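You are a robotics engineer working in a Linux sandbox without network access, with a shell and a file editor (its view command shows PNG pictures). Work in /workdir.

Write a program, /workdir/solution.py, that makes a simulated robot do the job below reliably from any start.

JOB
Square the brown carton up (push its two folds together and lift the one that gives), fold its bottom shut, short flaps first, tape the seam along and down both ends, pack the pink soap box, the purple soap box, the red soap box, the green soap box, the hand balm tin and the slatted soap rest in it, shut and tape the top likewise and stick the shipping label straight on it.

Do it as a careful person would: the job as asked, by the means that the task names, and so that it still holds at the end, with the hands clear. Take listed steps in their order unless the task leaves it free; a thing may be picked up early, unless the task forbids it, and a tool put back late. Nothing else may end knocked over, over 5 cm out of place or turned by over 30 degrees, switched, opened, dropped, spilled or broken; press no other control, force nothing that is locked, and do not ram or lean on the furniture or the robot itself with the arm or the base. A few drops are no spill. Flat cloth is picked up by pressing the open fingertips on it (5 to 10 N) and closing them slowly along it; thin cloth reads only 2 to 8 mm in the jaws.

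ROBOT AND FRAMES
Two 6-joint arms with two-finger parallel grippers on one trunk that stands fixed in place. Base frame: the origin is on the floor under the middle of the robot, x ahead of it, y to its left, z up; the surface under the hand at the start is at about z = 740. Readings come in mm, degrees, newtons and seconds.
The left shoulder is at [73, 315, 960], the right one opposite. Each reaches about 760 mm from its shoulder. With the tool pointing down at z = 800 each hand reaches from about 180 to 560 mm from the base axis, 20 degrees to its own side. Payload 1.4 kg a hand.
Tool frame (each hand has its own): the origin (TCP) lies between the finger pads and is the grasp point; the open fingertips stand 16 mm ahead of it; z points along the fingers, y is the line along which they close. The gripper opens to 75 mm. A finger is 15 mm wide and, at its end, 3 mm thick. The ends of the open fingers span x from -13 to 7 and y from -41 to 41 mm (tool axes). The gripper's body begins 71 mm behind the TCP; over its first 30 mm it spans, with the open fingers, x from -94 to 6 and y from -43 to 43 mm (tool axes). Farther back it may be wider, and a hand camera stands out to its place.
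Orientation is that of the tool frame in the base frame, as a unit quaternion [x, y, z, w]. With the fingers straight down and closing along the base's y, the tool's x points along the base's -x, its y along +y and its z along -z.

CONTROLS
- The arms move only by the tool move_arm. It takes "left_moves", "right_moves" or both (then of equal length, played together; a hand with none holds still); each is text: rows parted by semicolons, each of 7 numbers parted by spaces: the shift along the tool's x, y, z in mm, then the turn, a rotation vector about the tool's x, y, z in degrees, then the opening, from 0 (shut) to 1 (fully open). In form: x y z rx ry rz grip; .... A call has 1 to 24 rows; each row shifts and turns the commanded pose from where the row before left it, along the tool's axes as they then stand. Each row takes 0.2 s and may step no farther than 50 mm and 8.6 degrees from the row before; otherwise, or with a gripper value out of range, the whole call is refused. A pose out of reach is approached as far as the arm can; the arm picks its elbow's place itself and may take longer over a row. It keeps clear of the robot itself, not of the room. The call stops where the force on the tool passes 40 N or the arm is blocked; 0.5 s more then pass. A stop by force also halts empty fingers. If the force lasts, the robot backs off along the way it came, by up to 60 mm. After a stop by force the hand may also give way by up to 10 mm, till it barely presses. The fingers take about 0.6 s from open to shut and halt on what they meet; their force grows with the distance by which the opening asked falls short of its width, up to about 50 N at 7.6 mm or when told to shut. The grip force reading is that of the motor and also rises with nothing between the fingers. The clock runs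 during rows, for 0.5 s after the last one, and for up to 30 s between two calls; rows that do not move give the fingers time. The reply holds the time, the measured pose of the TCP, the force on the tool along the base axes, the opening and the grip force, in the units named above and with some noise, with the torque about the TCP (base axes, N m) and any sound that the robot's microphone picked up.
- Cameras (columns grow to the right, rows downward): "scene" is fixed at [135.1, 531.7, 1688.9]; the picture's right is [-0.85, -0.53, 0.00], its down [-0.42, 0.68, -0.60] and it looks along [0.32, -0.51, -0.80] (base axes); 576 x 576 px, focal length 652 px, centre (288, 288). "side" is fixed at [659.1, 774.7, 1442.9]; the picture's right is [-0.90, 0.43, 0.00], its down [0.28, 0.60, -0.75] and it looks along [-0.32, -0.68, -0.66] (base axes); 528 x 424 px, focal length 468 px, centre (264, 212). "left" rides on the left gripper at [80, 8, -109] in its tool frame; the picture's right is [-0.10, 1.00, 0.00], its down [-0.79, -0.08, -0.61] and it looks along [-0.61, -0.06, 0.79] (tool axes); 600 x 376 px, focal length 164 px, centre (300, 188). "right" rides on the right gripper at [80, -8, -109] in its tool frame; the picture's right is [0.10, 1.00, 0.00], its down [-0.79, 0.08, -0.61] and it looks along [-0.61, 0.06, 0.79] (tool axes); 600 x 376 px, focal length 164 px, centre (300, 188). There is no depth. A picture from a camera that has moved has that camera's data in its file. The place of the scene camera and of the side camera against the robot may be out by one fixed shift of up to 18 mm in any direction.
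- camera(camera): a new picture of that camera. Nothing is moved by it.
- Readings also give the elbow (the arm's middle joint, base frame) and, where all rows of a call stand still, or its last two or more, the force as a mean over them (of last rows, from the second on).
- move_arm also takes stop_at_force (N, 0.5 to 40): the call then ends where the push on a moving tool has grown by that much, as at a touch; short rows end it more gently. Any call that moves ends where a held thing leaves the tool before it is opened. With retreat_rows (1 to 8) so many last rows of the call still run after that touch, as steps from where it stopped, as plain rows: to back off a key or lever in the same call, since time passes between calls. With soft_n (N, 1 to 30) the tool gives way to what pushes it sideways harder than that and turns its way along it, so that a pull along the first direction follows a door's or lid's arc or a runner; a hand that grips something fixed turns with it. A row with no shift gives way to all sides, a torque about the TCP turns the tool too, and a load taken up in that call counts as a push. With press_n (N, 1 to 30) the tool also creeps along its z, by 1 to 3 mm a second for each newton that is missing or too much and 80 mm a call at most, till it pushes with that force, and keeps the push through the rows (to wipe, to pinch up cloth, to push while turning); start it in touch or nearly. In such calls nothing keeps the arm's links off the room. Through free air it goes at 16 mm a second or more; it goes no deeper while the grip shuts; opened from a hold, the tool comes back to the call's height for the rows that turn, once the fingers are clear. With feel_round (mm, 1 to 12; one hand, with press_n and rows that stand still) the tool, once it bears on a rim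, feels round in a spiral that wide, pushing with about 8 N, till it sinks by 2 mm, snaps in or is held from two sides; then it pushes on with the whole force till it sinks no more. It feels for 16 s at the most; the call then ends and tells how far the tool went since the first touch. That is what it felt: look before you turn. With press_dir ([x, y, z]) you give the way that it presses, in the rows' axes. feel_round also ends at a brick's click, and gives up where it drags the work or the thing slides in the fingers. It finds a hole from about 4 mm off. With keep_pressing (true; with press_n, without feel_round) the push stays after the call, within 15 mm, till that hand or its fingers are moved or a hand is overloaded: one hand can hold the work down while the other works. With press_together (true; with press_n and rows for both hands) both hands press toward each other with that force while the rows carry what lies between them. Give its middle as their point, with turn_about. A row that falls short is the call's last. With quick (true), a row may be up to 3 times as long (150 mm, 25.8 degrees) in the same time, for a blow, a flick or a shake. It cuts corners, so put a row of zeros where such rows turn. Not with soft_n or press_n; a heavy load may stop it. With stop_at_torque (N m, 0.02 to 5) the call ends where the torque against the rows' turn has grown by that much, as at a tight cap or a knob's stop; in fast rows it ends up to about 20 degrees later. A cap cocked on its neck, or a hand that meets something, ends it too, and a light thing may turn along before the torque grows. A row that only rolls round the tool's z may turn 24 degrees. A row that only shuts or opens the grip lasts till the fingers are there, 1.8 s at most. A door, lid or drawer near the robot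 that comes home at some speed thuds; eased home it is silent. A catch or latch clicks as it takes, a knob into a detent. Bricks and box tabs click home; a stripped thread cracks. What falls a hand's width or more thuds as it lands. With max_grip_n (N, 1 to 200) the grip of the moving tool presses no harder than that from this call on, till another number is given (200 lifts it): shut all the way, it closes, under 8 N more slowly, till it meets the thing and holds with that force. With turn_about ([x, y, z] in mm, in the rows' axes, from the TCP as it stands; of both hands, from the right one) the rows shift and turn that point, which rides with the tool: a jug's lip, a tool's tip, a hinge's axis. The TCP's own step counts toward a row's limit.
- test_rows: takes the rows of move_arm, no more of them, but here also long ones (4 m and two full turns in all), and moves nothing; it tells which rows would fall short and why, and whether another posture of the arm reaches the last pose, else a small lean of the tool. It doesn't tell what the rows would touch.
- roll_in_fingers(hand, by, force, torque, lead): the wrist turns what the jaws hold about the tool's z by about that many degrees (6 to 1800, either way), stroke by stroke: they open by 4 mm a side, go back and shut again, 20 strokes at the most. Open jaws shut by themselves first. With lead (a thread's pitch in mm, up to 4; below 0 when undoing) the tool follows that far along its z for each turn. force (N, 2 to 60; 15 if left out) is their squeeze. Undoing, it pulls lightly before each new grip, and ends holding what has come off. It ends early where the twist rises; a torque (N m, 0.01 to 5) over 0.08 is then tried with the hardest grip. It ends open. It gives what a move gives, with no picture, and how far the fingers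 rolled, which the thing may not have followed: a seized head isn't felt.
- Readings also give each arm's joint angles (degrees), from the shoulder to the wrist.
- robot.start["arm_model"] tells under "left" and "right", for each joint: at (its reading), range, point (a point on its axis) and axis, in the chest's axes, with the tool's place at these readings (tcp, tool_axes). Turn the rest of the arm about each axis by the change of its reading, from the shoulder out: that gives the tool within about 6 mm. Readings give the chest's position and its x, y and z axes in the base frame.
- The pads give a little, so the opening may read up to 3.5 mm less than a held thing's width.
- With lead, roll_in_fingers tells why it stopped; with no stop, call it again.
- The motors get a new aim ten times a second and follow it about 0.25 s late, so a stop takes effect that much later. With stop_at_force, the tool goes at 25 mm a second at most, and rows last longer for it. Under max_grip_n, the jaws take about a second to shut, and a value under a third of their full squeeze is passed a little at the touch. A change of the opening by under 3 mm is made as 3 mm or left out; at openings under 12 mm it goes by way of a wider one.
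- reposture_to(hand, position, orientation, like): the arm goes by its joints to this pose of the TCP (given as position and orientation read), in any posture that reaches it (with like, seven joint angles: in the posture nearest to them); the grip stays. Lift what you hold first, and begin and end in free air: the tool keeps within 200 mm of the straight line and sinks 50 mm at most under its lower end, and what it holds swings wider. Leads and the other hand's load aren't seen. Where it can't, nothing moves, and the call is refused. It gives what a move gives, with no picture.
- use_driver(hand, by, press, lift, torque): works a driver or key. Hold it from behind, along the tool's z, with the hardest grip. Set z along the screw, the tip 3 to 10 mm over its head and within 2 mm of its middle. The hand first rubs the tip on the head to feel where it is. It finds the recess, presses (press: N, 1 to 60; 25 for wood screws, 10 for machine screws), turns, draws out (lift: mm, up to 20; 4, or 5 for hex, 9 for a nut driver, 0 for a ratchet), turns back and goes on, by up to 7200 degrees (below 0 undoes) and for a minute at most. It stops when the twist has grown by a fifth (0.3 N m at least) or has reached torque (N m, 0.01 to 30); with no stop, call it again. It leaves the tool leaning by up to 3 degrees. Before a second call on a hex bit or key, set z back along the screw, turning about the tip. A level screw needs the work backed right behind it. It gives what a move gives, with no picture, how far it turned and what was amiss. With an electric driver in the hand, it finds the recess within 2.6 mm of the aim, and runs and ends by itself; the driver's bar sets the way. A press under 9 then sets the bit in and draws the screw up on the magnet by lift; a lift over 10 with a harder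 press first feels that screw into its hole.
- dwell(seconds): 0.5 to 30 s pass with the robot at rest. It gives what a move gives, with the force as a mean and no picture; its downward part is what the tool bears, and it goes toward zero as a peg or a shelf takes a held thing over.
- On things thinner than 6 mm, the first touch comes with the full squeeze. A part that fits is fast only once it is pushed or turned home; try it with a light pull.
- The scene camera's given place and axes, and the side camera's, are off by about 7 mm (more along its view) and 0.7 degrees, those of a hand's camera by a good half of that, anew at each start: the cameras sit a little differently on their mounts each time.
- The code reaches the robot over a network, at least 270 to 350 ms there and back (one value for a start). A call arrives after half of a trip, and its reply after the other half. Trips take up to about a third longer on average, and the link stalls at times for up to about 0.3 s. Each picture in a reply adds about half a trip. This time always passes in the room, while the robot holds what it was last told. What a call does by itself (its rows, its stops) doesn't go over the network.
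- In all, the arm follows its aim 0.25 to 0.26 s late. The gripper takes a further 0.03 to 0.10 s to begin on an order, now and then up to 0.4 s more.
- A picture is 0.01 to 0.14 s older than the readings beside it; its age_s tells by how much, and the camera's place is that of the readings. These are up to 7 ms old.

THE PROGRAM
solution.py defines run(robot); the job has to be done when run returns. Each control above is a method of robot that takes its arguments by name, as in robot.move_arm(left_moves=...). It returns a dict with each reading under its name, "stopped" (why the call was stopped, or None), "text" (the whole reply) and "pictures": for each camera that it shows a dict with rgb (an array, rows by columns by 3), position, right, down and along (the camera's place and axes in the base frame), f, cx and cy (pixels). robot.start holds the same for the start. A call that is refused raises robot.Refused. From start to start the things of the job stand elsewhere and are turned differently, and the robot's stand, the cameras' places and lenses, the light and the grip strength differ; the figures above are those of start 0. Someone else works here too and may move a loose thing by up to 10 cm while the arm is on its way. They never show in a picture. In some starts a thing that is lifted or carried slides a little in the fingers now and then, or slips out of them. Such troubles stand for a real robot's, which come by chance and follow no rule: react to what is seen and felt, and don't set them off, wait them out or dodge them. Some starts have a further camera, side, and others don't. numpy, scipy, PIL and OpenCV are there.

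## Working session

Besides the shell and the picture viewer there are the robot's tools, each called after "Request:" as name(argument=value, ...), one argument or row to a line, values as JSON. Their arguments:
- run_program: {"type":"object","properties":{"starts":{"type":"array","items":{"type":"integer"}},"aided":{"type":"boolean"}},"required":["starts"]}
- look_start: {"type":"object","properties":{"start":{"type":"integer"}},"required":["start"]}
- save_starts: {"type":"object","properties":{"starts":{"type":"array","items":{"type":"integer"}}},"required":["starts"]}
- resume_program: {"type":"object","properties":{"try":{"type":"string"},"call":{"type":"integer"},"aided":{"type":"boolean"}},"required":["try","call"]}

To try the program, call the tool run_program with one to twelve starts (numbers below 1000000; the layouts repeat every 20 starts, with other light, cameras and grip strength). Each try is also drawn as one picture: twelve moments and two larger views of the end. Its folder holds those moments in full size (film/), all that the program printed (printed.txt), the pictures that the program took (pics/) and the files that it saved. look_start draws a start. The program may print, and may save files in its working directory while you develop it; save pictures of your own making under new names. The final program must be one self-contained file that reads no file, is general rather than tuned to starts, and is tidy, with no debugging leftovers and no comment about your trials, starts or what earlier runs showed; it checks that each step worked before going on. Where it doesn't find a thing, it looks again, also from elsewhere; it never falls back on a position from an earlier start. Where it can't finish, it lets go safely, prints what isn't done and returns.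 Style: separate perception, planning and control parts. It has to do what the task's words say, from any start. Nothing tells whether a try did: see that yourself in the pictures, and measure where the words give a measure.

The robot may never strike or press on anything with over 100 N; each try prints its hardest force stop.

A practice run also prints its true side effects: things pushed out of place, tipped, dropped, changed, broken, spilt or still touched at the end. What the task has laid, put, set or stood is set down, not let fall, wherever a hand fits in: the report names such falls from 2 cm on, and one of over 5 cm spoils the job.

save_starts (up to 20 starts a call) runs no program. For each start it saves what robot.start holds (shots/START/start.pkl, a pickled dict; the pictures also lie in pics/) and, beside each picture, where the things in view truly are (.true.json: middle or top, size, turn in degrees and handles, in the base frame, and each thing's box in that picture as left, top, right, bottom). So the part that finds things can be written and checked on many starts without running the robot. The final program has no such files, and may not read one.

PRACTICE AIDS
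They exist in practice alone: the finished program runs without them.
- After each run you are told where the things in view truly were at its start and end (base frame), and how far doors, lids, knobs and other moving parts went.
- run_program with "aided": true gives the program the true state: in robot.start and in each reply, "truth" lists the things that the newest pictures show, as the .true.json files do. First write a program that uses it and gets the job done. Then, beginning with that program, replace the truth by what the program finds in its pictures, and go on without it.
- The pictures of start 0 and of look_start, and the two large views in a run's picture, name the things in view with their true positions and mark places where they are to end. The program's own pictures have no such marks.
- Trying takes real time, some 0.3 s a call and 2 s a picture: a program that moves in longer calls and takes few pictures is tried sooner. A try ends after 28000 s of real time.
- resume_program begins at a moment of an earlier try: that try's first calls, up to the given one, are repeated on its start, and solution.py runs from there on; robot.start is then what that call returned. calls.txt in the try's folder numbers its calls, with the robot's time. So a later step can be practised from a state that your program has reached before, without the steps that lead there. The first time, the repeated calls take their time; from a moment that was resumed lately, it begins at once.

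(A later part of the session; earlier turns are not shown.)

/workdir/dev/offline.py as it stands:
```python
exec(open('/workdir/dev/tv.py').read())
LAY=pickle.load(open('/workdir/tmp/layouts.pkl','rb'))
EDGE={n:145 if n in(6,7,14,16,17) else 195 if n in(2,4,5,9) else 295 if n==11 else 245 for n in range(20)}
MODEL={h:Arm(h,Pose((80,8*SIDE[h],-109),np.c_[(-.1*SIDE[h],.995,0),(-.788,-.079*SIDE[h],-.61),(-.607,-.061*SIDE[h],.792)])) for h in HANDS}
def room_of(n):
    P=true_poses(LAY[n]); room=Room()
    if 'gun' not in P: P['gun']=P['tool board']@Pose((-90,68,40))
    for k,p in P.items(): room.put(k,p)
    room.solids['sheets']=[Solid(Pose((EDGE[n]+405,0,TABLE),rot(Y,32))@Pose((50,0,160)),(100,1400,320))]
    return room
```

```bash
cd /workdir && cat src/h_arms.py src/i_cell.py src/y_dev.py; cat mk rs lg
```

```text
# --------------------------------------------------------------------------------------
# Control: the arms
# --------------------------------------------------------------------------------------
class Trouble(Exception):
    """A step didn't work."""


class Arms:
    """Moves the hands through true poses in the base frame and keeps their readings."""

    def __init__(self, robot):
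        self.robot = robot
        self.reading = robot.start
        self.heard = []
        self.told = {hand: self.read_pose(hand) for hand in HANDS}
        self.opening = {hand: min(self.width(hand), FULL_OPENING) for hand in HANDS}
        self.model = {hand: Arm(hand, self.told[hand].inv() @ camera_pose(robot.start["pictures"][hand]))
                      for hand in HANDS}

    def read_pose(self, hand):
        turn = Rotation.from_quat(self.reading[hand + "_orientation"])
        return Pose(self.reading[hand + "_position"], turn.as_matrix())

    def pose(self, hand):
        return self.model[hand].true(self.read_pose(hand))

    def aim(self, hand):
        return self.model[hand].true(self.told[hand])

    def tip(self, hand):
        return self.pose(hand)(0, 0, FINGERTIP)

    def force(self, hand):
        return vec(*self.reading[hand + "_ft_force"])

    def width(self, hand):
        return self.reading[hand + "_gripper_width"]

    def balls(self, hand):
        return arm_balls(hand, self.pose(hand), self.width(hand))

    def move(self, ways, openings=None, step=40.0, turn=8.0, **options):
        """Leads each hand through its pose or list of poses, in time with the other.
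        False if it ended early at a touch that the options asked for."""
        ways = {hand: [self.model[hand].to_read(pose) for pose in ([way] if isinstance(way, Pose) else way)]
                for hand, way in ways.items()}
        self.opening.update(openings or {})
        rows = {hand: [] for hand in ways}
        last = dict(self.told)
        for goals in zip(*ways.values()):
            legs = [(hand, last[hand], goal) for hand, goal in zip(ways, goals)]
            count = max(max(np.linalg.norm(b.p - a.p) / step, np.linalg.norm(rotvec(a.R.T @ b.R)) / turn)
                        for _, a, b in legs)
            count = max(1, math.ceil(count - 1e-6))
            for hand, a, b in legs:
                rows[hand] += [a.toward(b, (i + 1) / count) for i in range(count)]
                last[hand] = b
        for first in range(0, len(next(iter(rows.values()))), 24):
            moves = {hand + "_moves": self._rows(hand, rows[hand][first:first + 24]) for hand in ways}
            self._take(self.robot.move_arm(**moves, **options))
            if self.reading["stopped"] or "out of reach" in self.reading["text"]:
                self.resync(*ways)
                if "stop_at_force" in options:
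                    return False
                raise Trouble(f"a move ended early ({self.reading['stopped'] or 'out of reach'})")
        return True

    def go(self, hand, way, opening=None, **options):
        return self.move({hand: way}, None if opening is None else {hand: opening}, **options)

    def grip(self, hand, opening, **options):
        self.opening[hand] = opening
        self._take(self.robot.move_arm(**{hand + "_moves": self._rows(hand, [self.told[hand]])}, **options))
        return self.width(hand)

    def dwell(self, seconds):
        self._take(self.robot.dwell(seconds=seconds))

    def resync(self, *hands):
        """Takes where the hands are for what they were told: true after a stop and in free air."""
        for hand in hands:
            self.told[hand] = self.read_pose(hand)

    def picture(self, hand):
        return self.robot.camera(camera=hand)["pictures"][hand]

    def _take(self, reading):
        self.reading = reading
        for line in reading["text"].splitlines():
            if line.startswith("heard:"):
                self.heard += [sound.strip() for sound in line[6:].split(",")]

    def _rows(self, hand, poses):
        rows = []
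        for pose in poses:
            leg = self.told[hand].inv() @ pose
            numbers = (*leg.p, *rotvec(leg.R), self.opening[hand] / FULL_OPENING)
            rows.append(" ".join(f"{number:.4f}" for number in numbers))
            self.told[hand] = pose
        return ";".join(rows)


# --------------------------------------------------------------------------------------
# Control: moving and looking
# --------------------------------------------------------------------------------------
SURE = 0.55


class Cell:
    """The robot at its bench, with what it knows of the things there."""

    def __init__(self, robot):
        self.arms, self.room = Arms(robot), Room()
        self.plan = Planner(self.arms.model, self.room)
        self.grey = dict.fromkeys(HANDS)
        self.carton = self.shear = self.gun_home = self.gun_hold = None
        self.stacks = {-1: 7.5, 1: 7.5}

    def travel(self, hand, goal, opening=None, held=(), but=(), aim=lambda pose: pose):
        """Takes a hand to goal through free air. aim makes up for a load."""
        arms = self.arms
        width = max(arms.width(hand), opening or 0)
        way, short = route(arms.model[hand], arms.pose(hand), goal, width, self.room.obstacles(*but),
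                           arms.balls(other(hand)), held)
        if short: log(f"   route {hand} short {short:.0f}")  #DEV
        if short > 20:
            raise Trouble(f"no free way for the {hand} hand")
        pace = {"step": 32, "turn": 6.5} if len(held) else {"step": 48, "turn": 8.5}
        arms.go(hand, [aim(pose) for pose in way], opening, **pace)

    def park(self, *hands):
        for hand in hands:
            if apart(self.arms.pose(hand), parked(hand)) > 20:
                self.travel(hand, parked(hand))

    def view(self, hand):
        arms = self.arms
        view = View(arms.picture(hand), arms.model[hand], arms.width(hand), arms.balls(other(hand)), self.grey[hand])
        self.grey[hand] = view.grey
        keep_view(view)  #DEV
        return view

    def look(self, target, hands=HANDS, distance=340.0, elevation=50.0):
        for hand in hands:
            self.travel(hand, self.plan.look_pose(hand, target, distance, elevation, self.arms.balls(other(hand))), 0)
        return [self.view(hand) for hand in hands]

    def look_for(self, what, target, finder, hands=HANDS, distance=340.0):
        """Looks till finder(views, span) is sure: first near the target, then farther round and from elsewhere."""
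        for span, farther, elevation in ((45, 0, 50), (135, 60, 70), (225, 90, 40)):
            views = self.look(target, hands, distance + farther, elevation)
            if finder(views, span) >= SURE or finder(views, span + 90) >= SURE:
                return views
        raise Trouble(f"the {what} can't be found")

    def confirm(self, name, finder, hands):
        """Looks from where the hands are whether a thing still stands where it was seen."""
        before = self.room.poses[name]
        if finder([self.view(hand) for hand in hands], 45) < SURE or apart(self.room.poses[name], before) > 18:
            raise Trouble(f"the {name} has been moved")

    def touch(self, hand, beyond):
        """Moves toward beyond till the hand touches something. Gives its pose there."""
        self.arms.go(hand, beyond, stop_at_force=4)
        return self.arms.pose(hand)

    def pinch(self, hand, what, least, most, force=200):
        width = self.arms.grip(hand, 0, max_grip_n=force)
        if not least <= width <= most:
            raise Trouble(f"the {what} isn't in the fingers")
        return width

    def finder(self, name, turns=None):
        """The finder for a thing of fixed shape."""
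        def note(views, span):
            pose, sure = find(views, SHAPES[name], self.room.poses[name], span, turns or range(-span // 3, span // 3 + 1, 5),
                              self.room.without("table", name))
            log(f"   {name} {fp(pose)} sure {sure:.2f}", true_error(name, pose))  #DEV
            if sure >= SURE:
                self.room.put(name, pose)
            return sure

        return note

    def note_lying(self, views, span, shears=None):
        place, shear, sure = find_lying(views, self.room.poses["carton"], shears or (self.shear,), span,
                                        self.room.without("table", "carton"))
        log(f"   lying {fp(place)} shear {shear:.0f} sure {sure:.2f}"); truth(self, None)  #DEV
        if sure >= SURE:
            self.set_lying(place, shear)
        return sure

    def set_lying(self, place, shear):
        self.shear = shear
        self.room.put("carton", place, lying_carton(place, shear))

    def note_standing(self, views, span):
        carton, sure = find_standing(views, self.carton, span, self.room.without("table", "carton"))
        log(f"   standing {fp(carton.place)} flaps {np.round(carton.flaps)} sure {sure:.2f}"); truth(self, None)  #DEV
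        if sure >= SURE:
            self.set_standing(carton)
        return sure

    def set_standing(self, carton):
        self.carton = carton
        self.room.put("carton", carton.place, carton.solids())

    def look_at_carton(self):
        self.look_for("carton", self.carton.place(0, 0, self.carton.middle + 30), self.note_standing)
        return self.carton




# ---------------- development hooks ----------------
import pickle, time, traceback, glob, os
np.set_printoptions(precision=1,suppress=True,linewidth=250)
class D: f=None; n=0; seen={}; all={}; nv=0; step=''; aided=False; cell=None
def log(*a):
    if D.f is None: D.f=open('log.txt','w')
    print(*a,file=D.f,flush=True)
def fp(P): return f"({P.p[0]:.0f},{P.p[1]:.0f},{P.yaw:.1f})"
def freeze(o):
    if isinstance(o,dict): return {k:freeze(v) for k,v in o.items()}
    if type(o) in (list,tuple): return type(o)(freeze(v) for v in o)
    if type(o).__name__ in ('Pose','Solid','Room','Carton','Arm','View'): return {'__c':type(o).__name__,**freeze(o.__dict__)}
    return o
def thaw(o):
    if isinstance(o,dict):
        d={k:thaw(v) for k,v in o.items() if k!='__c'}
        if '__c' not in o: return d
        x=object.__new__(globals()[o['__c']]); x.__dict__.update(d); return x
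    if type(o) in (list,tuple): return type(o)(thaw(v) for v in o)
    return o
def state(c): return freeze(dict(cell={k:v for k,v in c.__dict__.items() if k not in('arms','plan')},told=c.arms.told,opening=c.arms.opening,model=c.arms.model,n=D.n,all=D.all))
def keep_view(v):
    pickle.dump(dict(view=freeze({k:x for k,x in v.__dict__.items()}),truth=D.seen,step=D.step,state=state(D.cell)),open(f'v{D.n:04d}_{v.hand[0]}.pkl','wb'))
class Spy:
    def __init__(s,r): s.r=r; s.start=r.start; s.Refused=r.Refused
    def __getattr__(s,k):
        def call(**kw):
            r=getattr(s.r,k)(**kw); D.n+=1
            if k=='camera':
                D.seen={t['name']:t for t in r.get('truth',[])}; D.all.update(D.seen)
            else:
                a=D.cell.arms
                with open('rec.pkl','ab') as f: pickle.dump(dict(n=D.n,step=D.step,aim={h:(a.told[h].p,a.told[h].R) for h in HANDS},**{q:v for q,v in r.items() if q not in('pictures','truth')}),f)
                extra=[l for l in r['text'].split('\n') if not l.startswith(('time_s','left_','right_','chest','stops so far','left joints','right joints'))]
                if extra and 'stop_at_force' not in kw: log(f'   TEXT[{D.n}]',[e[:160] for e in extra])
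            return r
        return call
def true_carton(T):
    A=[];B=[]
    for w,(y,z) in {'front':(0,-81.7),'back':(0,81.7),'left':(111.7,0),'right':(-111.7,0)}.items():
        t=T.get('brown carton' if w=='front' else f'brown carton {w} wall')
        if t: A.append((0,y,z)); B.append(t['centre'])
        for e,k in (('bottom',-1),('top',1)):
            t=T.get(f'brown carton {w} {e} flap')
            if t: A.append((k*(46.5 if y else 50.5),y,z)); B.append(t['pivot'])
    A=np.array(A,float);B=np.array(B,float)
    if len(A)<3: return None
    R=Rotation.align_vectors(B-B.mean(0),A-A.mean(0))[0].as_matrix(); return Pose(B.mean(0)-R@A.mean(0),R)
def truth(cell,tag,cam='scene'):
    """log the true carton; with a tag a scene picture is taken first"""
    if not D.aided: return
    if tag is not None:
        r=cell.arms.robot.camera(camera=cam)
        if tag: cv2.imwrite(f's{D.n:04d}_{tag}.jpg',r['pictures'][cam]['rgb'][...,::-1])
    T=D.seen; C=true_carton(T); lw=T.get('brown carton left wall',{}).get('now'); txt=''
    if C is not None and lw is not None and lw<75 or C is None:
        t=T.get('brown carton'); txt=f"front {t['centre']} {wrap(t['yaw']+90,180)}" if t else ''
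    else:
        yaw=wrap(heading(C.R[:,1])-90,180) if abs(C.R[2,1])<.7 else heading(C.R[:,2])
        txt=f"({C.p[0]:.0f},{C.p[1]:.0f},{yaw:.1f}) z{C.p[2]-TABLE:.0f} up{C.R[2]*57}"
        if cell.carton is not None and abs(C.R[2,0])>.9:
            W=upright(C.p,cell.carton.place.yaw+wrap(yaw-cell.carton.place.yaw,180)).inv(); fl=['?']*4
            for k,t in T.items():
                if 'flap' in k and 'carton' in k:
                    p=W.apply(t['pivot'])
                    if p[2]>0: fl[int(p[0]>0) if abs(p[0])>abs(p[1]) else 2+int(p[1]>0)]=f"{t['now']:.0f}"
            txt+=' flaps '+' '.join(fl)
        else: txt+=' '+' '.join(f"{''.join(w[0] for w in k[13:].split()).upper()}={t['now']:.0f}" for k,t in T.items() if 'flap' in k and 'carton' in k and abs(t['now'])>2 and abs(t['now']-90)>2)
    log(f"      [{D.n}] TRUE {tag or ''} {txt} shear {lw}")
def true_pose(n,T=None):
    T=T or D.seen; t=T.get({'gun':'red tape gun','feeder':'shipping label'}.get(n,n))
    if not t: return None
    if n=='gun': return upright(t['handles'][0],t['yaw'])
    return upright(t['centre'],t['yaw']+(0 if 'rest' in n else 90))
def true_error(n,P):
    T=true_pose(n)
    return '' if T is None else f"err {np.r_[P.p[:2]-T.p[:2],wrap(P.yaw-T.yaw,180)]} z{T.p[2]-TABLE:.0f}"
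def log_gun(cell,tag,pic=''):
    a=cell.arms; G=a.pose('right')@cell.gun_hold.inv(); W=cell.carton.place.shifted(Z*cell.carton.top).inv(); txt=''
    if D.aided:
        r=a.robot.camera(camera='scene'); t=D.seen.get('red tape gun')
        if pic: cv2.imwrite(f's{D.n:04d}_{pic}.jpg',r['pictures']['scene']['rgb'][...,::-1])
        if t:
            h=vec(*t['handles'][0]); R=Rotation.align_vectors([unit(t['centre']-h),G.R[:,2]],[unit(vec(94.3,17.2,0)),Z],weights=[100,1])[0].as_matrix()
            txt=f"true {W.apply(Pose(h,R).apply(ROLLER))} handle in hand {G.inv().apply(h)}"
    log(f"   [{D.n}] {tag} roller {W.apply(G.apply(ROLLER))} {txt} F {W.R@a.force('right')} w{a.width('right')}")
def log_label(cell,tag,L):
    a=cell.arms; txt=''
    if D.aided:
        cell.view('right'); r=a.robot.camera(camera='scene'); t=D.all.get('shipping label'); cv2.imwrite(f's{D.n:04d}_{tag}.jpg',r['pictures']['scene']['rgb'][...,::-1])
        if t: txt=f"label {L.inv().apply(t['centre'])} yaw {wrap(t['yaw']+90-L.yaw,180):.1f} tilt {t['tilt']} z {t['foot_top_z']}"
    log(f"   [{D.n}] {tag} tip {L.inv().apply(a.tip('right'))} w{a.width('right')} {txt}")
def log_things(cell):
    o=[]
    for n,k,f in (('gun','red tape gun',lambda t:(t['handles'][0],t['yaw'])),('feeder','shipping label',lambda t:(t['centre'],t['yaw']+90)),('carton','brown carton',lambda t:(t['centre'],t['yaw']+90))):
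        if k in D.all: p,y=f(D.all[k]); P=cell.room.poses[n]; o.append(f"{n} {fp(P)} err {np.r_[P.p[:2]-p[:2],wrap(P.yaw-y,180)]}")
    log('  ',*o)
def run(robot):
    D.aided='truth' in robot.start; first=0; ck=None
    if robot.start['time_s']>1:
        ck=pickle.load(open(FROM,'rb'))
        Arms.__init__=lambda s,r:s.__dict__.update(robot=r,reading=r.start,heard=[],**{k:thaw(ck[k]) for k in('told','opening','model')})
    cell=D.cell=Cell(Spy(robot))
    if ck:
        cell.__dict__.update(thaw(ck['cell'])); cell.plan.room=cell.room; first=ck['next']; D.n=ck['n']; D.all=ck['all']
    t0=time.time()
    try:
        for i,step in enumerate(STEPS[:globals().get('UPTO',99)]):
            if i<first: continue
            D.step=step.__name__; log(f"== {i} {D.step} [{D.n}] t={cell.arms.reading['time_s']} real {time.time()-t0:.0f}")
            do(cell,step) if 'do' in globals() else step(cell)
            cell.arms.dwell(.5); r=cell.arms.reading
            pickle.dump(dict(state(cell),next=i+1,at=r['left_position']),open(f"ck_{i:02d}_{r['time_s']:.1f}.pkl",'wb'))
        log(f"== END [{D.n}] t={cell.arms.reading['time_s']} real {time.time()-t0:.0f}")
    except Exception as e:
        log(f'!! [{D.n}]',repr(e),[f"{f.name}:{f.lineno}" for f in traceback.extract_tb(e.__traceback__)[1:]]); truth(cell,'fail')
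#!/bin/bash
# ./mk [python line]: dev build;  ./mk final: the program alone
cd /workdir
if [ "$1" = final ]; then cat src/[a-x]_*.py | grep -v '#DEV' > solution.py; else (cat src/[a-x]_*.py src/y_dev.py; echo "$1") > solution.py; fi
python3 -m py_compile solution.py
#!/bin/bash
# ./rs RUN_START STEP [extra python]: dev build that resumes at step STEP (number); prints the try and the call
cd /workdir; r=${1%_*}; s=${1#*_}; d=runs/$(printf %03d $((10#$r)))_start$s
f=$(ls $d/ck_$(printf %02d $(($2-1)))_*.pkl | tail -1)
./mk "FROM='/workdir/$f'
$3"; python3 -c "import pickle;print('${d#runs/}',pickle.load(open('$f','rb'))['n'])"
#!/bin/bash
# ./lg RUN [start] [from-pattern]
for d in $(ls -d /workdir/runs/$(printf %03d $((10#$1)))_start${2:-*}); do echo "#### ${d##*/}"; sed -n "/${3:-.}/,\$p" $d/log.txt | sed 's/  */ /g; s/\[ /[/g; s/\. / /g; s/\.\]/]/g' | cut -c1-220; done
```

```bash
cd /workdir && cat src/j_steps.py
```

```text
# --------------------------------------------------------------------------------------
# Control: the steps of the job
# --------------------------------------------------------------------------------------
def survey(cell):
    """Looks over the bench from many postures, to find the things and how the arms truly stand."""
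    cell.room.solids["unknown"] = [Solid(Pose((450, 0, TABLE + 55)), (700, 1400, 90)),
                                   Solid(Pose((700, 0, 900), rot(Y, SHEET_LEAN)), (100, 900, 500))]
    cell.park("left")
    views = []
    for hand in reversed(HANDS):
        for pose in survey_poses(hand):
            cell.travel(hand, pose, 0)
            views.append(cell.view(hand))
        cell.park(hand)
    cell.room.remove("unknown")
    sure = map_bench(views, cell.arms.model, cell.room)
    log("   sure", np.array(sure) * 10); log_things(cell)  #DEV
    if min(sure) < 0.3:
        raise Trouble("not all things on the bench can be made out")
    cell.shear, cell.gun_home = FLAT_SHEAR, cell.room.poses["gun"]


def look_at_lying(cell, shears):
    middle = cell.room.poses["carton"](0, -80 * cos(cell.shear), 80 * sin(cell.shear))
    cell.look_for("carton", middle, lambda views, span: cell.note_lying(views, span, shears))
    return cell.room.poses["carton"]


def slide_flat(cell):
    """Draws the flat carton under two fingertips to where there is room to open it."""
    arms = cell.arms
    for _ in range(3):
        flat = cell.room.poses["carton"]
        goal = cell.plan.opening_place(flat)
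        log("   slide to", fp(goal))  #DEV
        if apart(goal, flat) < 1:
            return
        for hand in HANDS:
            cell.travel(hand, on_flat(flat, hand, 90), 0)
        cell.confirm("carton", cell.note_lying, HANDS)
        arms.move({hand: on_flat(flat, hand, 26) for hand in HANDS}, step=25)
        level = {hand: cell.touch(hand, on_flat(flat, hand, -3)).apply(PUSH_TIP)[2] - TABLE for hand in HANDS}
        drag = 3.5 * unit(goal.p - flat.p + 1e-3 * X)
        arms.move({hand: [on_flat(flat, hand, level[hand], -7 * Z), on_flat(goal, hand, level[hand], drag - 7 * Z),
                          on_flat(goal, hand, level[hand], -7 * Z), on_flat(goal, hand, 90)] for hand in HANDS}, step=10)
        cell.set_lying(goal, FLAT_SHEAR)
        if cell.note_lying([cell.view(hand) for hand in HANDS], 90) < SURE:
            look_at_lying(cell, (FLAT_SHEAR,))


def reach_folds(cell):
    """Brings a fingertip down beside each fold. Gives the push, and the heights at which the tips meet the table."""
    arms, push = cell.arms, cell.plan.fold_push(cell.room.poses["carton"])[0]
    log("   push at", fp(push.place), push.tilt)  #DEV
    fold_y, fold_z = right_fold(cell.shear, 0)
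    cell.travel("left", push.left(FOLD_LEFT + 15, 110, lean=8), push.OPENING["left"])
    cell.travel("right", push.right(fold_y - 15, fold_z + 100), push.OPENING["right"])
    cell.confirm("carton", cell.note_lying, HANDS)
    push, levels = cell.plan.fold_push(cell.room.poses["carton"])[0], {}
    beside = {"left": lambda z: push.left(FOLD_LEFT + 9, z, lean=8), "right": lambda z: push.right(fold_y - 6, z)}
    for hand in HANDS if cell.shear < 12 else ["left"]:
        arms.go(hand, [beside[hand](40), beside[hand](14)], step=25)
        levels[hand] = push.tip(hand, cell.touch(hand, beside[hand](-12)))[2]
        log("   level", hand, push.tip(hand, arms.pose(hand)))  #DEV
        if levels[hand] > 3:
            raise Trouble("a fingertip doesn't get down to the table")
    arms.go("right", beside["right"](levels.get("right", fold_z - 20) + 6), step=25)
    return push, levels


def open_folds(cell, push, levels):
    """Pushes the folds together at the height of their creases and lifts the right one, till the carton is half open."""
    arms, low = cell.arms, levels["left"] + 1.5

    def squeeze(force, y, z):
        arms.move({"left": push.left(FOLD_LEFT - 2, low, force), "right": push.right(y, z, force)}, step=8)
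        log(f"   push {force} y {y:.0f} z {z:.0f}", *(push.tip(h, arms.pose(h)) for h in HANDS))  #DEV
        return push.tip("left", arms.pose("left"))[1] - push.tip("right", arms.pose("right"))[1]

    for height in (6, 7.5, 5):
        level = levels["right"] + height
        squeeze(0, FOLD_RIGHT - 8, level)
        for force, lift in ((0, 0), (8, 0), (SQUEEZE, 0), (SQUEEZE, 15), (SQUEEZE, 30)):
            if squeeze(force, FOLD_RIGHT - 5, level + lift) < FOLD_LEFT - FOLD_RIGHT - 24 - 0.6 * force:
                raise Trouble("a fingertip slid over a fold")
        for shear, force in ((20, 25), (30, 18), (45, 11)):
            span = squeeze(force, *right_fold(shear, shear / 5 - 4))
        truth(cell, "45")  #DEV
        if span < 340:
            return
        for force, lift in ((8, 60), (8, 20), (4, 0)):
            squeeze(force, FOLD_RIGHT - 5, level + lift)
    raise Trouble("the carton doesn't give")


def raise_walls(cell, push, low):
    """Pushes the half open carton on till it leans the other way, and toward the middle of the bench."""
    arms, aside = cell.arms, sidestep(push.place)

    def squeeze(shear, force, rise, lean, shift=0.0):
        y, z = right_fold(max(shear, cell.shear), 6)
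        arms.move({"left": push.left(FOLD_LEFT - shift, low + rise, force, lean), "right": push.right(y - shift, z, force)},
                  step=10)
        log(f"   raise {shear} {push.shear(*map(arms.pose, HANDS)):.0f}", *(push.tip(h, arms.pose(h)) for h in HANDS))  #DEV
        return push.shear(*map(arms.pose, HANDS))

    squeeze(60, 7, 0, 22)
    squeeze(65, 6, 12, 22)
    squeeze(82, 5, 13, 30, aside)
    push.place, push.tilt = push.place @ Pose(-aside * Y), 10
    cell.set_lying(cell.room.poses["carton"] @ Pose(-aside * Y), 90)
    if not any(squeeze(99, force, 13, 37) > 99 for force in (3, 5, 7, 9)):
        raise Trouble("the carton doesn't come square")
    truth(cell, "up")  #DEV


def square_up(cell):
    """Opens the flat carton, and bends it well past square so that it springs back to square."""
    arms = cell.arms
    if cell.shear < 12:
        slide_flat(cell)
    push, levels = reach_folds(cell)
    if cell.shear < 12:
        open_folds(cell, push, levels)
    raise_walls(cell, push, levels["left"] + 1.5)
    arms.go("right", push.right(*right_fold(106, 10), 2, down=9), step=5)
    arms.go("left", [push.left(FOLD_LEFT + 35, 40, lean=40), push.left(FOLD_LEFT + 135, 140)], step=25)
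    truth(cell, "held")  #DEV
    arms.go("right", [push.right(*right_fold(shear, 10), down=down) for shear, down in ((115, 7), (126, 4))], step=10)
    arms.go("right", [push.right(*right_fold(shear, 10)) for shear in (135, 143)], stop_at_force=12)
    arms.dwell(2)
    truth(cell, "over")  #DEV
    arms.go("right", [push.right(*right_fold(shear, 2)) for shear in (130, 120, 110, 100, 90)]
            + [push.right(*right_fold(85, -50))], step=15)
    look_at_lying(cell, (87,))
    if cell.shear < 80:
        raise Trouble("the carton sprang back")


def push_away(cell, by):
    """Pushes the lying tube away from the robot."""
    tube = cell.room.poses["carton"]
    cell.park("right")
    cell.travel("left", behind_flap(tube, 12, 45), 0)
    cell.arms.go("left", [behind_flap(tube, 12), behind_flap(tube, -by), behind_flap(tube, 12 - by),
                          behind_flap(tube, 12 - by, 45)], step=10)
    cell.set_lying(tube @ Pose(by * X), cell.shear)
    look_at_lying(cell, (cell.shear,))


def stand_up(cell):
    """Stands the squared carton on its top flaps, bottom up."""
    arms, carton = cell.arms, Carton(Pose(), on_flaps=True)
    carton = carton.at(cell.plan.folding_place(carton))
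    if cell.room.poses["carton"].p[0] < 350:
        push_away(cell, 380 - cell.room.poses["carton"].p[0])
    hand, way, ease = cell.plan.tumble(cell.room.poses["carton"], carton.place)
    log("   tumble", hand, "to", fp(carton.place), f"{ease:.2f}")  #DEV
    cell.park(other(hand))
    cell.travel(hand, way[0], 60)
    arms.go(hand, way[1], step=15)
    cell.pinch(hand, "flap", 1.5, 6)
    truth(cell, "pinched")  #DEV
    arms.go(hand, way[2:-2], step=20, turn=6)
    truth(cell, "hanging")  #DEV
    arms.go(hand, way[-2], step=8)
    arms.grip(hand, 30)
    arms.go(hand, way[-1], step=25)
    cell.set_standing(carton)
    cell.look_at_carton()


def push_flaps(cell, which, pose, angles):
    """Folds two flaps at once through these angles. Each hand aims ahead by as much as it was seen to lag."""
    arms, carton = cell.arms, cell.carton
    lead = {hand: np.zeros(3) for hand in HANDS}
    for last, angle in zip(angles, angles[1:]):
        axes = {hand: carton.flap(which[hand], angle).R for hand in HANDS}
        arms.move({hand: [pose(carton, hand, part).shifted(axes[hand] @ lead[hand]) for part in ((last + angle) / 2, angle)]
                   for hand in HANDS}, step=15)
        for hand in HANDS:
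            lag = pose(carton, hand, angle).apply(PUSH_TIP) - arms.pose(hand).apply(PUSH_TIP)
            lead[hand] += axes[hand].T @ lag * (1 if angle < 45 else 0.7)
            lead[hand] *= min(1, 35 / np.linalg.norm(lead[hand]))
        log(f"   flaps {angle}", *lead.values()); truth(cell, "")  #DEV


def fold_short_flaps(cell):
    """Folds the short flaps in, and the far long flap over them far enough to keep them down."""
    arms, carton = cell.arms, cell.carton
    for hand in HANDS:
        cell.travel(hand, on_short_flap(carton, hand, 0, 40).shifted(15 * Z), 20)
    arms.move({hand: on_short_flap(carton, hand, 0, 18) for hand in HANDS})
    push_flaps(cell, SHORT_OF, on_short_flap, (0, 15, 27, 40, 55, 72, 91))
    arms.move({"right": arms.aim("right").shifted(carton.place.R @ (25 * X)),
               "left": across_short_flaps(carton, 47, 3, 28, (4, 0), x=-5)}, {"left": 0}, step=15)
    arms.go("left", [across_short_flaps(carton, y, height, lean) for y, height, lean in ((22, 7, 28), (-47, 9, 30), (-47, 1, 32))],
            step=15)
    arms.go("left", across_short_flaps(carton, -47, -1, 38, (4, 4)), turn=4)
    truth(cell, "bar")  #DEV
    pressing = arms.pose("right")
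    arms.go("right", [pressing.shifted(carton.place.R @ away) for away in ((0, -25, 30), (0, -70, 100))], step=25)
    arms.go("right", [far_flap_pinch(carton, 0) @ Pose(-60 * Z), far_flap_pinch(carton, 0)], 45, step=25)
    cell.pinch("right", "flap", 1.5, 6)
    arms.go("right", [far_flap_pinch(carton, angle) for angle in (15, 30, 45)], turn=5)
    truth(cell, "t45")  #DEV
    arms.go("left", [across_short_flaps(carton, -47, 22, 35), across_short_flaps(carton, -20, 100, 30, x=-30)], step=25)
    arms.go("right", far_flap_pinch(carton, 60), turn=5)
    arms.dwell(5)
    truth(cell, "t60")  #DEV
    let_go_of_flap(cell, "right", far_flap_pinch(carton, 34))
    cell.set_standing(carton.at(flaps=(0, 31, 85, 85)))
    cell.look_at_carton()


def carry(cell, goal):
    """Takes the standing carton by its near flap to goal, and keeps hold of the flap."""
    arms, carton = cell.arms, cell.carton
    hold = near_flap_pinch(carton, carton.flaps[NEAR])
    cell.park("right")
    cell.travel("left", hold @ Pose(-60 * Z), 45)
    arms.go("left", hold, step=25)
    cell.pinch("left", "flap", 1.5, 6)
    arms.go("left", [near_flap_pinch(carton.at(carton.place.toward(goal, part).shifted(2 * Z)), 0)
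                     for part in np.linspace(0, 1.03, 9)[1:]], step=20, turn=5)
    cell.set_standing(carton.at(goal))
    arms.go("left", near_flap_pinch(cell.carton, 0))
    truth(cell, "carried")  #DEV


def let_go_of_flap(cell, hand, pinch):
    cell.arms.go(hand, pinch)
    cell.arms.grip(hand, 24)
    cell.arms.go(hand, pinch @ Pose(-70 * Z))


def turn_to_tape(cell):
    """Takes the carton to where it is taped, and bends its near flap over the crease's stiff start."""
    goal = cell.plan.taping_place(cell.carton)
    log("   taping place", fp(goal))  #DEV
    carry(cell, goal)
    cell.arms.go("left", [near_flap_pinch(cell.carton, angle) for angle in (12, 24, 35)], turn=5)
    cell.arms.dwell(3)
    truth(cell, "t35")  #DEV
    let_go_of_flap(cell, "left", near_flap_pinch(cell.carton, 20))
    cell.set_standing(cell.carton.at(flaps=(18, 26, 84, 84)))
    cell.look_at_carton()


def fold_long_flaps(cell):
    arms, carton = cell.arms, cell.carton
    for hand in HANDS:
        cell.travel(hand, on_long_flap(carton, hand, 15, 40).shifted(15 * Z), 50)
    arms.move({hand: on_long_flap(carton, hand, 15, 14) for hand in HANDS})
    push_flaps(cell, LONG_OF, on_long_flap, (15, 25, 35, 45, 57, 70, 83, 95))
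    arms.dwell(8)
    arms.move({hand: [on_long_flap(carton, hand, angle, gap) for angle, gap in ((75, 3), (55, 3), (40, 3), (30, 35))]
               for hand in HANDS}, step=25)
    cell.set_standing(carton.at(flaps=(51, 51, 87, 87)))
    cell.look_at_carton()
```

```bash
cd /workdir && cat src/k_steps.py; cat dev/dryrun.py
```

```text
def take_gun(cell, hold):
    arms, finder = cell.arms, cell.finder("gun")
    cell.travel("right", (cell.room.poses["gun"] @ hold).shifted(110 * Z), 65)
    cell.confirm("gun", finder, ["right"])
    gun = cell.room.poses["gun"]
    arms.go("right", [(gun @ hold).shifted(50 * Z), gun @ hold], step=20)
    cell.pinch("right", "gun's handle", HANDLE_WIDTH - 4.5, HANDLE_WIDTH + 2)
    cell.gun_hold = hold
    cell.room.remove("gun")
    arms.go("right", [with_gun(gun.shifted(up * Z), hold) for up in (0, 30, 110)], step=22)


def bring_gun(cell, gun):
    hold = cell.gun_hold
    cell.travel("right", gun @ hold, held=placed(hold.inv(), GUN_BALLS), aim=lambda pose: with_gun(pose @ hold.inv(), hold))


def lay_gun(cell, gun):
    arms, hold = cell.arms, cell.gun_hold
    bring_gun(cell, gun.shifted(110 * Z))
    arms.go("right", with_gun(gun.shifted(15 * Z), hold), step=25)
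    arms.go("right", [with_gun(gun, hold), gun @ hold], step=7)
    arms.grip("right", 65)
    cell.gun_hold = None
    cell.room.put("gun", gun)
    arms.go("right", (gun @ hold).shifted(110 * Z))
    cell.finder("gun")([cell.view("right")], 45)


def fetch_gun(cell):
    """Lays the gun crosswise on its board, where the hand can take it head down."""
    place, ease = cell.plan.regrasp_place()
    log("   regrasp at", fp(place), f"{ease:.2f}")  #DEV
    take_gun(cell, CARRY_HOLD)
    lay_gun(cell, place)


def return_gun(cell):
    take_gun(cell, CARRY_HOLD)
    lay_gun(cell, cell.gun_home)


def roll(cell, *way, step=8.0):
    """Leads the roller through (y, height over the top, tilt, push along the seam, push upward)."""
    carton = cell.carton
    cell.arms.go("right", [with_gun(gun_on(carton, y, height, tilt), cell.gun_hold, carton.place.R @ (0, ahead, up))
                           for y, height, tilt, ahead, up in way], step=step, turn=4)
    log_gun(cell, way[-1])  #DEV


def hold_flaps_shut(cell):
    carton = cell.carton
    cell.travel("left", astride_seam(carton, 90), 72)
    cell.arms.go("left", [astride_seam(carton, *press) for press in ((50, 0), (25, 10), (0, 18))], step=10)
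    cell.arms.go("left", astride_seam(carton, 0, 24), 35)
    log("   holds at", carton.place.inv().apply(cell.arms.pose("left")(7, 0, FINGERTIP)) - carton.top * Z); truth(cell, "shut")  #DEV


def start_tape(cell):
    """Presses the tape's end on the wall and rolls upward, till the tape is heard coming off the roll."""
    for push in (6.5, 8.5, 10.5):
        cell.arms.heard.clear()
        roll(cell, (-150, -43, 0, 0, 0), (-129, -43, 0, 0, 0), (-129, -43, 0, push, 0))
        roll(cell, (-129, -23, 0, push - 0.5, 2), (-129, -15, 0, 5, 2), step=6)
        if "rip" in cell.arms.heard:
            return
        roll(cell, (-150, -15, 0, 0, 0))
    raise Trouble("the tape doesn't stick")


def cut_tape(cell):
    """Tips the gun back till its blade meets the wall."""
    cell.arms.heard.clear()
    for tilt, push in ((34, 4), (28, 5), (22, 6)):
        roll(cell, (115, -46, tilt, -push, 0))
        if "snap" in cell.arms.heard:
            return
    log("   no snap")  #DEV


def tape_seam(cell):
    """Runs the tape up one end, along the seam and down the other end, while the left hand holds the flaps."""
    arms, carton = cell.arms, cell.carton
    take_gun(cell, TAPING_HOLD)
    bring_gun(cell, gun_on(carton, -150, -20, 8, x=-190))
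    hold_flaps_shut(cell)
    arms.go("right", [with_gun(gun_on(carton, -158, -45, 5, x), TAPING_HOLD) for x in (-130, 0)], step=25)
    start_tape(cell)
    roll(cell, (-129, -3, 0, 2.5, 2), (-128, 8, 0, 1.2, 2), (-122, 18, 0, 1, 2), (-114, 16, 0, 1, 0), (-107, 14, 0, 1.5, -5))
    roll(cell, (-34, 14, 3, 1.5, -8), step=10)
    arms.go("left", [astride_seam(carton, 0), astride_seam(carton, 30)], step=15)
    arms.go("left", beside_seam(carton, 30), 0)
    arms.go("left", [beside_seam(carton, 0), beside_seam(carton, 0, 22)], step=10)
    truth(cell, "beside")  #DEV
    roll(cell, (78, 14, 42, 1.5, -8), step=12)
    roll(cell, (102, 14, 42, 1.5, -5), (116, 10, 42, 1, -3), (119, -10, 44, 0, -2), (115, -20, 45, -4, -2))
    roll(cell, (115, -46, 46, -5, -2), step=7)
    cut_tape(cell)
    arms.go("right", [with_gun(gun_on(carton, *pose), TAPING_HOLD) for pose in ((150, -45, 25), (145, 10, 10, -190))], step=25)
    arms.go("left", [beside_seam(carton, 0), beside_seam(carton, 70)], step=25)
    cell.set_standing(carton.at(flaps=SHUT))
    cell.park("left")
    lay_gun(cell, cell.room.poses["gun"])
    if min(cell.look_at_carton().flaps[:2]) < 82:
        raise Trouble("the tape doesn't hold the flaps")


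def roll_over(cell, offset, heights, becomes):
    """Clamps the carton between the hands, this far along from its middle, and rolls it a quarter turn."""
    arms, start = cell.arms, cell.carton.place @ Pose(offset[0] * Y)
    goal = cell.plan.turning_place(start, heights)
    log("   turning place", fp(goal))  #DEV
    for hand in HANDS:
        cell.travel(hand, clamping(hand, start, heights[0] + 60, 0, 50), 65 * (hand == "right"))
    arms.move({hand: clamping(hand, start, heights[0], 0, 22) for hand in HANDS})
    arms.move({hand: [clamping(hand, start, heights[0], 0, force=force) for force in (0, 9)] for hand in HANDS}, step=10)
    span = [start.inv().apply(arms.tip(hand)) for hand in HANDS]
    log("   clamped", *span); truth(cell, "clamped")  #DEV
    ways = {hand: quarter_turn(hand, start, goal, heights, 9) for hand in HANDS}
    arms.move({hand: way[:2] for hand, way in ways.items()}, step=7)
    arms.move({hand: way[2:-1] for hand, way in ways.items()}, step=18, turn=7)
    log("   turned", *[goal.inv().apply(arms.tip(hand)) for hand in HANDS]); truth(cell, "turned")  #DEV
    arms.move({hand: way[-1] for hand, way in ways.items()}, step=7)
    arms.move({hand: [clamping(hand, goal, heights[1], 90, gap) for gap in (3, 25)] for hand in HANDS}, step=10)
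    arms.move({hand: clamping(hand, goal, heights[1] + 60, 90, 50) for hand in HANDS})
    cell.set_standing(becomes(goal @ Pose(-offset[1] * Y)))
    cell.look_at_carton()


def turn_on_end(cell):
    roll_over(cell, (0, 8), (ON_FLAPS - 8, HALF_LENGTH + CARD / 2), CartonOnEnd)


def turn_top_up(cell):
    roll_over(cell, (16, 0), (HALF_LENGTH + CARD / 2, ON_BOTTOM + 16), lambda place: Carton(place, on_flaps=False))


def move_to_fold(cell):
    goal = cell.plan.folding_place(cell.carton)
    log("   folding place", fp(goal))  #DEV
    carry(cell, goal)
    let_go_of_flap(cell, "left", near_flap_pinch(cell.carton, 0))
    cell.look_at_carton()


def find_goods(cell):
    board = cell.room.poses["goods board"]
    cell.park("right")
    views = [cell.look(board(x, 0, BOARD), ["left"], 250, 75)[0] for x in (-70, 70)]
    cell.room.remove("goods")
    for name in GOODS:
        sure = find_thing(views, cell.room, name, board.shifted(BOARD * Z), 160, range(-15, 16, 5))
        log(f"   {name} {fp(cell.room.poses[name])} sure {sure:.2f}", true_error(name, cell.room.poses[name]))  #DEV


def pack(cell, name):
    """Sets one of the goods on the lower of the two stacks in the carton."""
    arms, carton, (_, width, height) = cell.arms, cell.carton, GOODS[name]
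    end = min(cell.stacks, key=cell.stacks.get)
    floor, finder = cell.stacks[end], cell.finder(name)
    hold, ease = cell.plan.pick(name)
    log("   pick", name, f"{ease:.2f}")  #DEV
    cell.travel("left", (cell.room.poses[name] @ hold).shifted(70 * Z), 72)
    cell.confirm(name, finder, ["left"])
    grasp = cell.room.poses[name] @ hold
    arms.go("left", [grasp.shifted(35 * Z), grasp], step=20)
    cell.pinch("left", name, width - 5, width + 4, force=10)
    cell.room.remove(name)
    arms.go("left", grasp.shifted(60 * Z), step=20)
    way = [in_carton(carton, name, end, floor, above) for above in (*np.linspace(212 - floor, 12, 6), 1)]
    cell.travel("left", way[0], held=placed(hold.inv(), goods_balls(name)))
    arms.go("left", way[1:-1], step=25)
    arms.go("left", way[-1], step=6)
    log("   down", arms.force("left"), arms.width("left"), arms.aim("left").p - arms.pose("left").p)  #DEV
    arms.grip("left", width + 12)
    cell.stacks[end] += height
    cell.room.put(name, way[-1] @ holding(name, 0).inv())
    cell.room.put(name, upright((*cell.room.poses[name].p[:2], TABLE + floor), cell.room.poses[name].yaw))
    arms.go("left", way[-2::-1], step=30)
    finder([cell.view("left")], 30)


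def packing(name):
    def step(cell):
        pack(cell, name)

    step.__name__ = "pack " + name
    return step


def turn_to_label(cell):
    """Pushes the shut carton round, till the right hand can bring the label in along its seam."""
    arms, carton = cell.arms, cell.carton
    (yaw, *_), ease = cell.plan.labelling(carton)
    log("   label plan", yaw, _, f"{ease:.2f}")  #DEV
    for hand in HANDS:
        cell.travel(hand, beside_wall(carton, hand, 14, carton.top + 30), 0)
    arms.move({hand: beside_wall(carton, hand, 14, carton.top - 25) for hand in HANDS}, step=20)
    turned = [carton.at(upright(carton.place.p, part)) for part in np.linspace(carton.place.yaw, yaw, 7)]
    arms.move({hand: [beside_wall(each, hand, -4, carton.top - 25) for each in turned] for hand in HANDS}, step=12)
    arms.move({hand: [beside_wall(turned[-1], hand, 14, carton.top + up) for up in (-25, 40)] for hand in HANDS}, step=20)
    cell.set_standing(turned[-1])
    cell.look_at_carton()


def stick_label(cell):
    arms, carton = cell.arms, cell.carton
    (_, side, tilt, skew), _ = cell.plan.labelling(carton)
    spot = label_spot(carton, side)
    cell.park("left")
    cell.look_for("label", cell.room.poses["feeder"].p, cell.finder("feeder"), ["right"], 230)
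    label = cell.room.poses["feeder"]
    cell.travel("right", label_pinch(label, tilt, skew, -25), 30)
    arms.go("right", label_pinch(label, tilt, skew), step=10)
    cell.pinch("right", "label", -1, 2.5)
    log_label(cell, "pinched", label)  #DEV
    arms.go("right", [label_pinch(label.shifted(up * Z), tilt, skew, depth) for up, depth in ((10, 3), (30, -27))], step=7)
    arms.go("right", label_pinch(label.shifted(90 * Z), tilt, skew, -47), step=20)
    log_label(cell, "peeled", label)  #DEV
    cell.travel("right", label_pinch(spot.shifted(80 * Z), tilt, skew), held=[(0, 0, 40, 40), (0, 0, 80, 40)])
    log_label(cell, "over", spot)  #DEV
    arms.go("right", [label_pinch(spot.shifted(up * Z), tilt, skew) for up in (40, 7)], step=10)
    log_label(cell, "down", spot)  #DEV
    cell.travel("left", on_label(spot, 35, 0, 50), 0)
    arms.go("left", [on_label(spot, 35, 0, 0), on_label(spot, 35, 0, 0, 8)], step=10)
    arms.grip("right", 14)
    holding_pose = arms.aim("right")
    arms.go("right", [holding_pose.shifted(spot.R @ away) for away in ((-15, 0, 3), (-40, 0, 10))], step=6)
    arms.go("right", holding_pose.shifted(spot.R @ (-90, 0, 50)), step=20)
    log_label(cell, "free", spot)  #DEV
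    arms.go("left", [on_label(spot, 35, 0, 0), on_label(spot, 35, 0, 20)], step=15)
    for x in (0, -40):
        arms.go("left", [on_label(spot, x, 0, *press) for press in ((20, 0), (0, 0), (0, 8), (0, 0), (20, 0))], step=15)
    arms.go("left", on_label(spot, -40, 0, 70))
    log_label(cell, "end", spot)  #DEV
    cell.park(*HANDS)


SHUTTING = [fold_short_flaps, turn_to_tape, fold_long_flaps]
STEPS = [survey, square_up, stand_up, *SHUTTING, fetch_gun, tape_seam, turn_on_end, turn_top_up, move_to_fold,
         find_goods, *map(packing, GOODS), *SHUTTING, tape_seam, return_gun, turn_to_label, stick_label]
"""kinematic dry run on a layout: perfect arms, vision replaced by expectation. python3 dev/dryrun.py 3 16"""
exec(open('/workdir/dev/offline.py').read())
from dry import Fake
import glob
for _f in sorted(glob.glob('/workdir/src/[j-x]_*.py')): exec(open(_f).read().replace('raise Trouble(','Trouble(').replace('span < 340','True'))
import tools
def dry(n,verbose=False):
    global log,truth,keep_view,log_things,log_gun,log_label,true_error,find_thing
    log=print if verbose else (lambda *a:None); truth=keep_view=log_things=log_gun=log_label=true_error=lambda *a:None
    f=Fake(tools.load(n)); f.start['pictures']=tools.load(n)['pictures']; cell=Cell(f); r=room_of(n)
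    r.solids['sheets']=[Solid(Pose((EDGE[n]+(403 if n==16 else 440),0,TABLE),rot(Y,32))@Pose((50,0,160)),(100,1400,320))]
    cell.room.poses.update(r.poses); cell.room.solids.update(r.solids); C=r.poses['carton']; cell.set_lying(upright(C.p,wrap(C.yaw,180)),2)
    cell.view=lambda h:None; cell.note_lying=cell.note_standing=lambda *a:1; cell.finder=lambda *a:(lambda *a:1); find_thing=lambda *a:1; cell.gun_home=r.poses['gun']; cell.pinch=lambda h,w,a,b,**k:cell.arms.grip(h,(a+b)/2)
    if 'dry_patch' in globals(): dry_patch(cell)
    cell.arms.go('left',parked('left')); cell.arms.go('right',parked('right')); out=[]
    for step in STEPS[1:]:
        f.trace=[]; t0=time.time(); n0=f.r['time_s']
        log('==',step.__name__); step(cell); O={k:Solids(v) for k,v in cell.room.solids.items() if k not in('carton','table','gun','goods') and v and k not in GOODS}; m=99; g=(99,''); gg=99
        for t in f.trace[::2]:
            P={h:cell.arms.model[h].true(Pose(t[h+'_position'],Rotation.from_quat(t[h+'_orientation']).as_matrix())) for h in HANDS}
            B={h:arm_balls(h,P[h],t[h+'_gripper_width']) for h in HANDS}; gg=min(gg,ball_gap(*B.values()))
            if verbose:
                for h in HANDS:
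                    if cell.arms.model[h].margin(P[h])<3: print('  LOW',t['time_s'],h,P[h].p,cell.arms.model[h].joints(P[h]))
            for h in HANDS: m=min(m,cell.arms.model[h].margin(P[h])); g=min(g,*[(o.gap(B[h]),k) for k,o in O.items()])
        if verbose or m<4 or g[0]<8 or gg<8: out.append(f"{step.__name__[:11]} m{m:.0f} g{g[0]:.0f}{g[1][:2]} a{gg:.0f}")
    print(n,*out,f"{f.r['time_s']:.0f}s",sep=' | ')
if __name__=='__main__':
    if os.path.exists('/workdir/dev/drypatch.py'): exec(open('/workdir/dev/drypatch.py').read())
    for n in sys.argv[1:]:
        if n!='-v': dry(int(n),'-v' in sys.argv)
```

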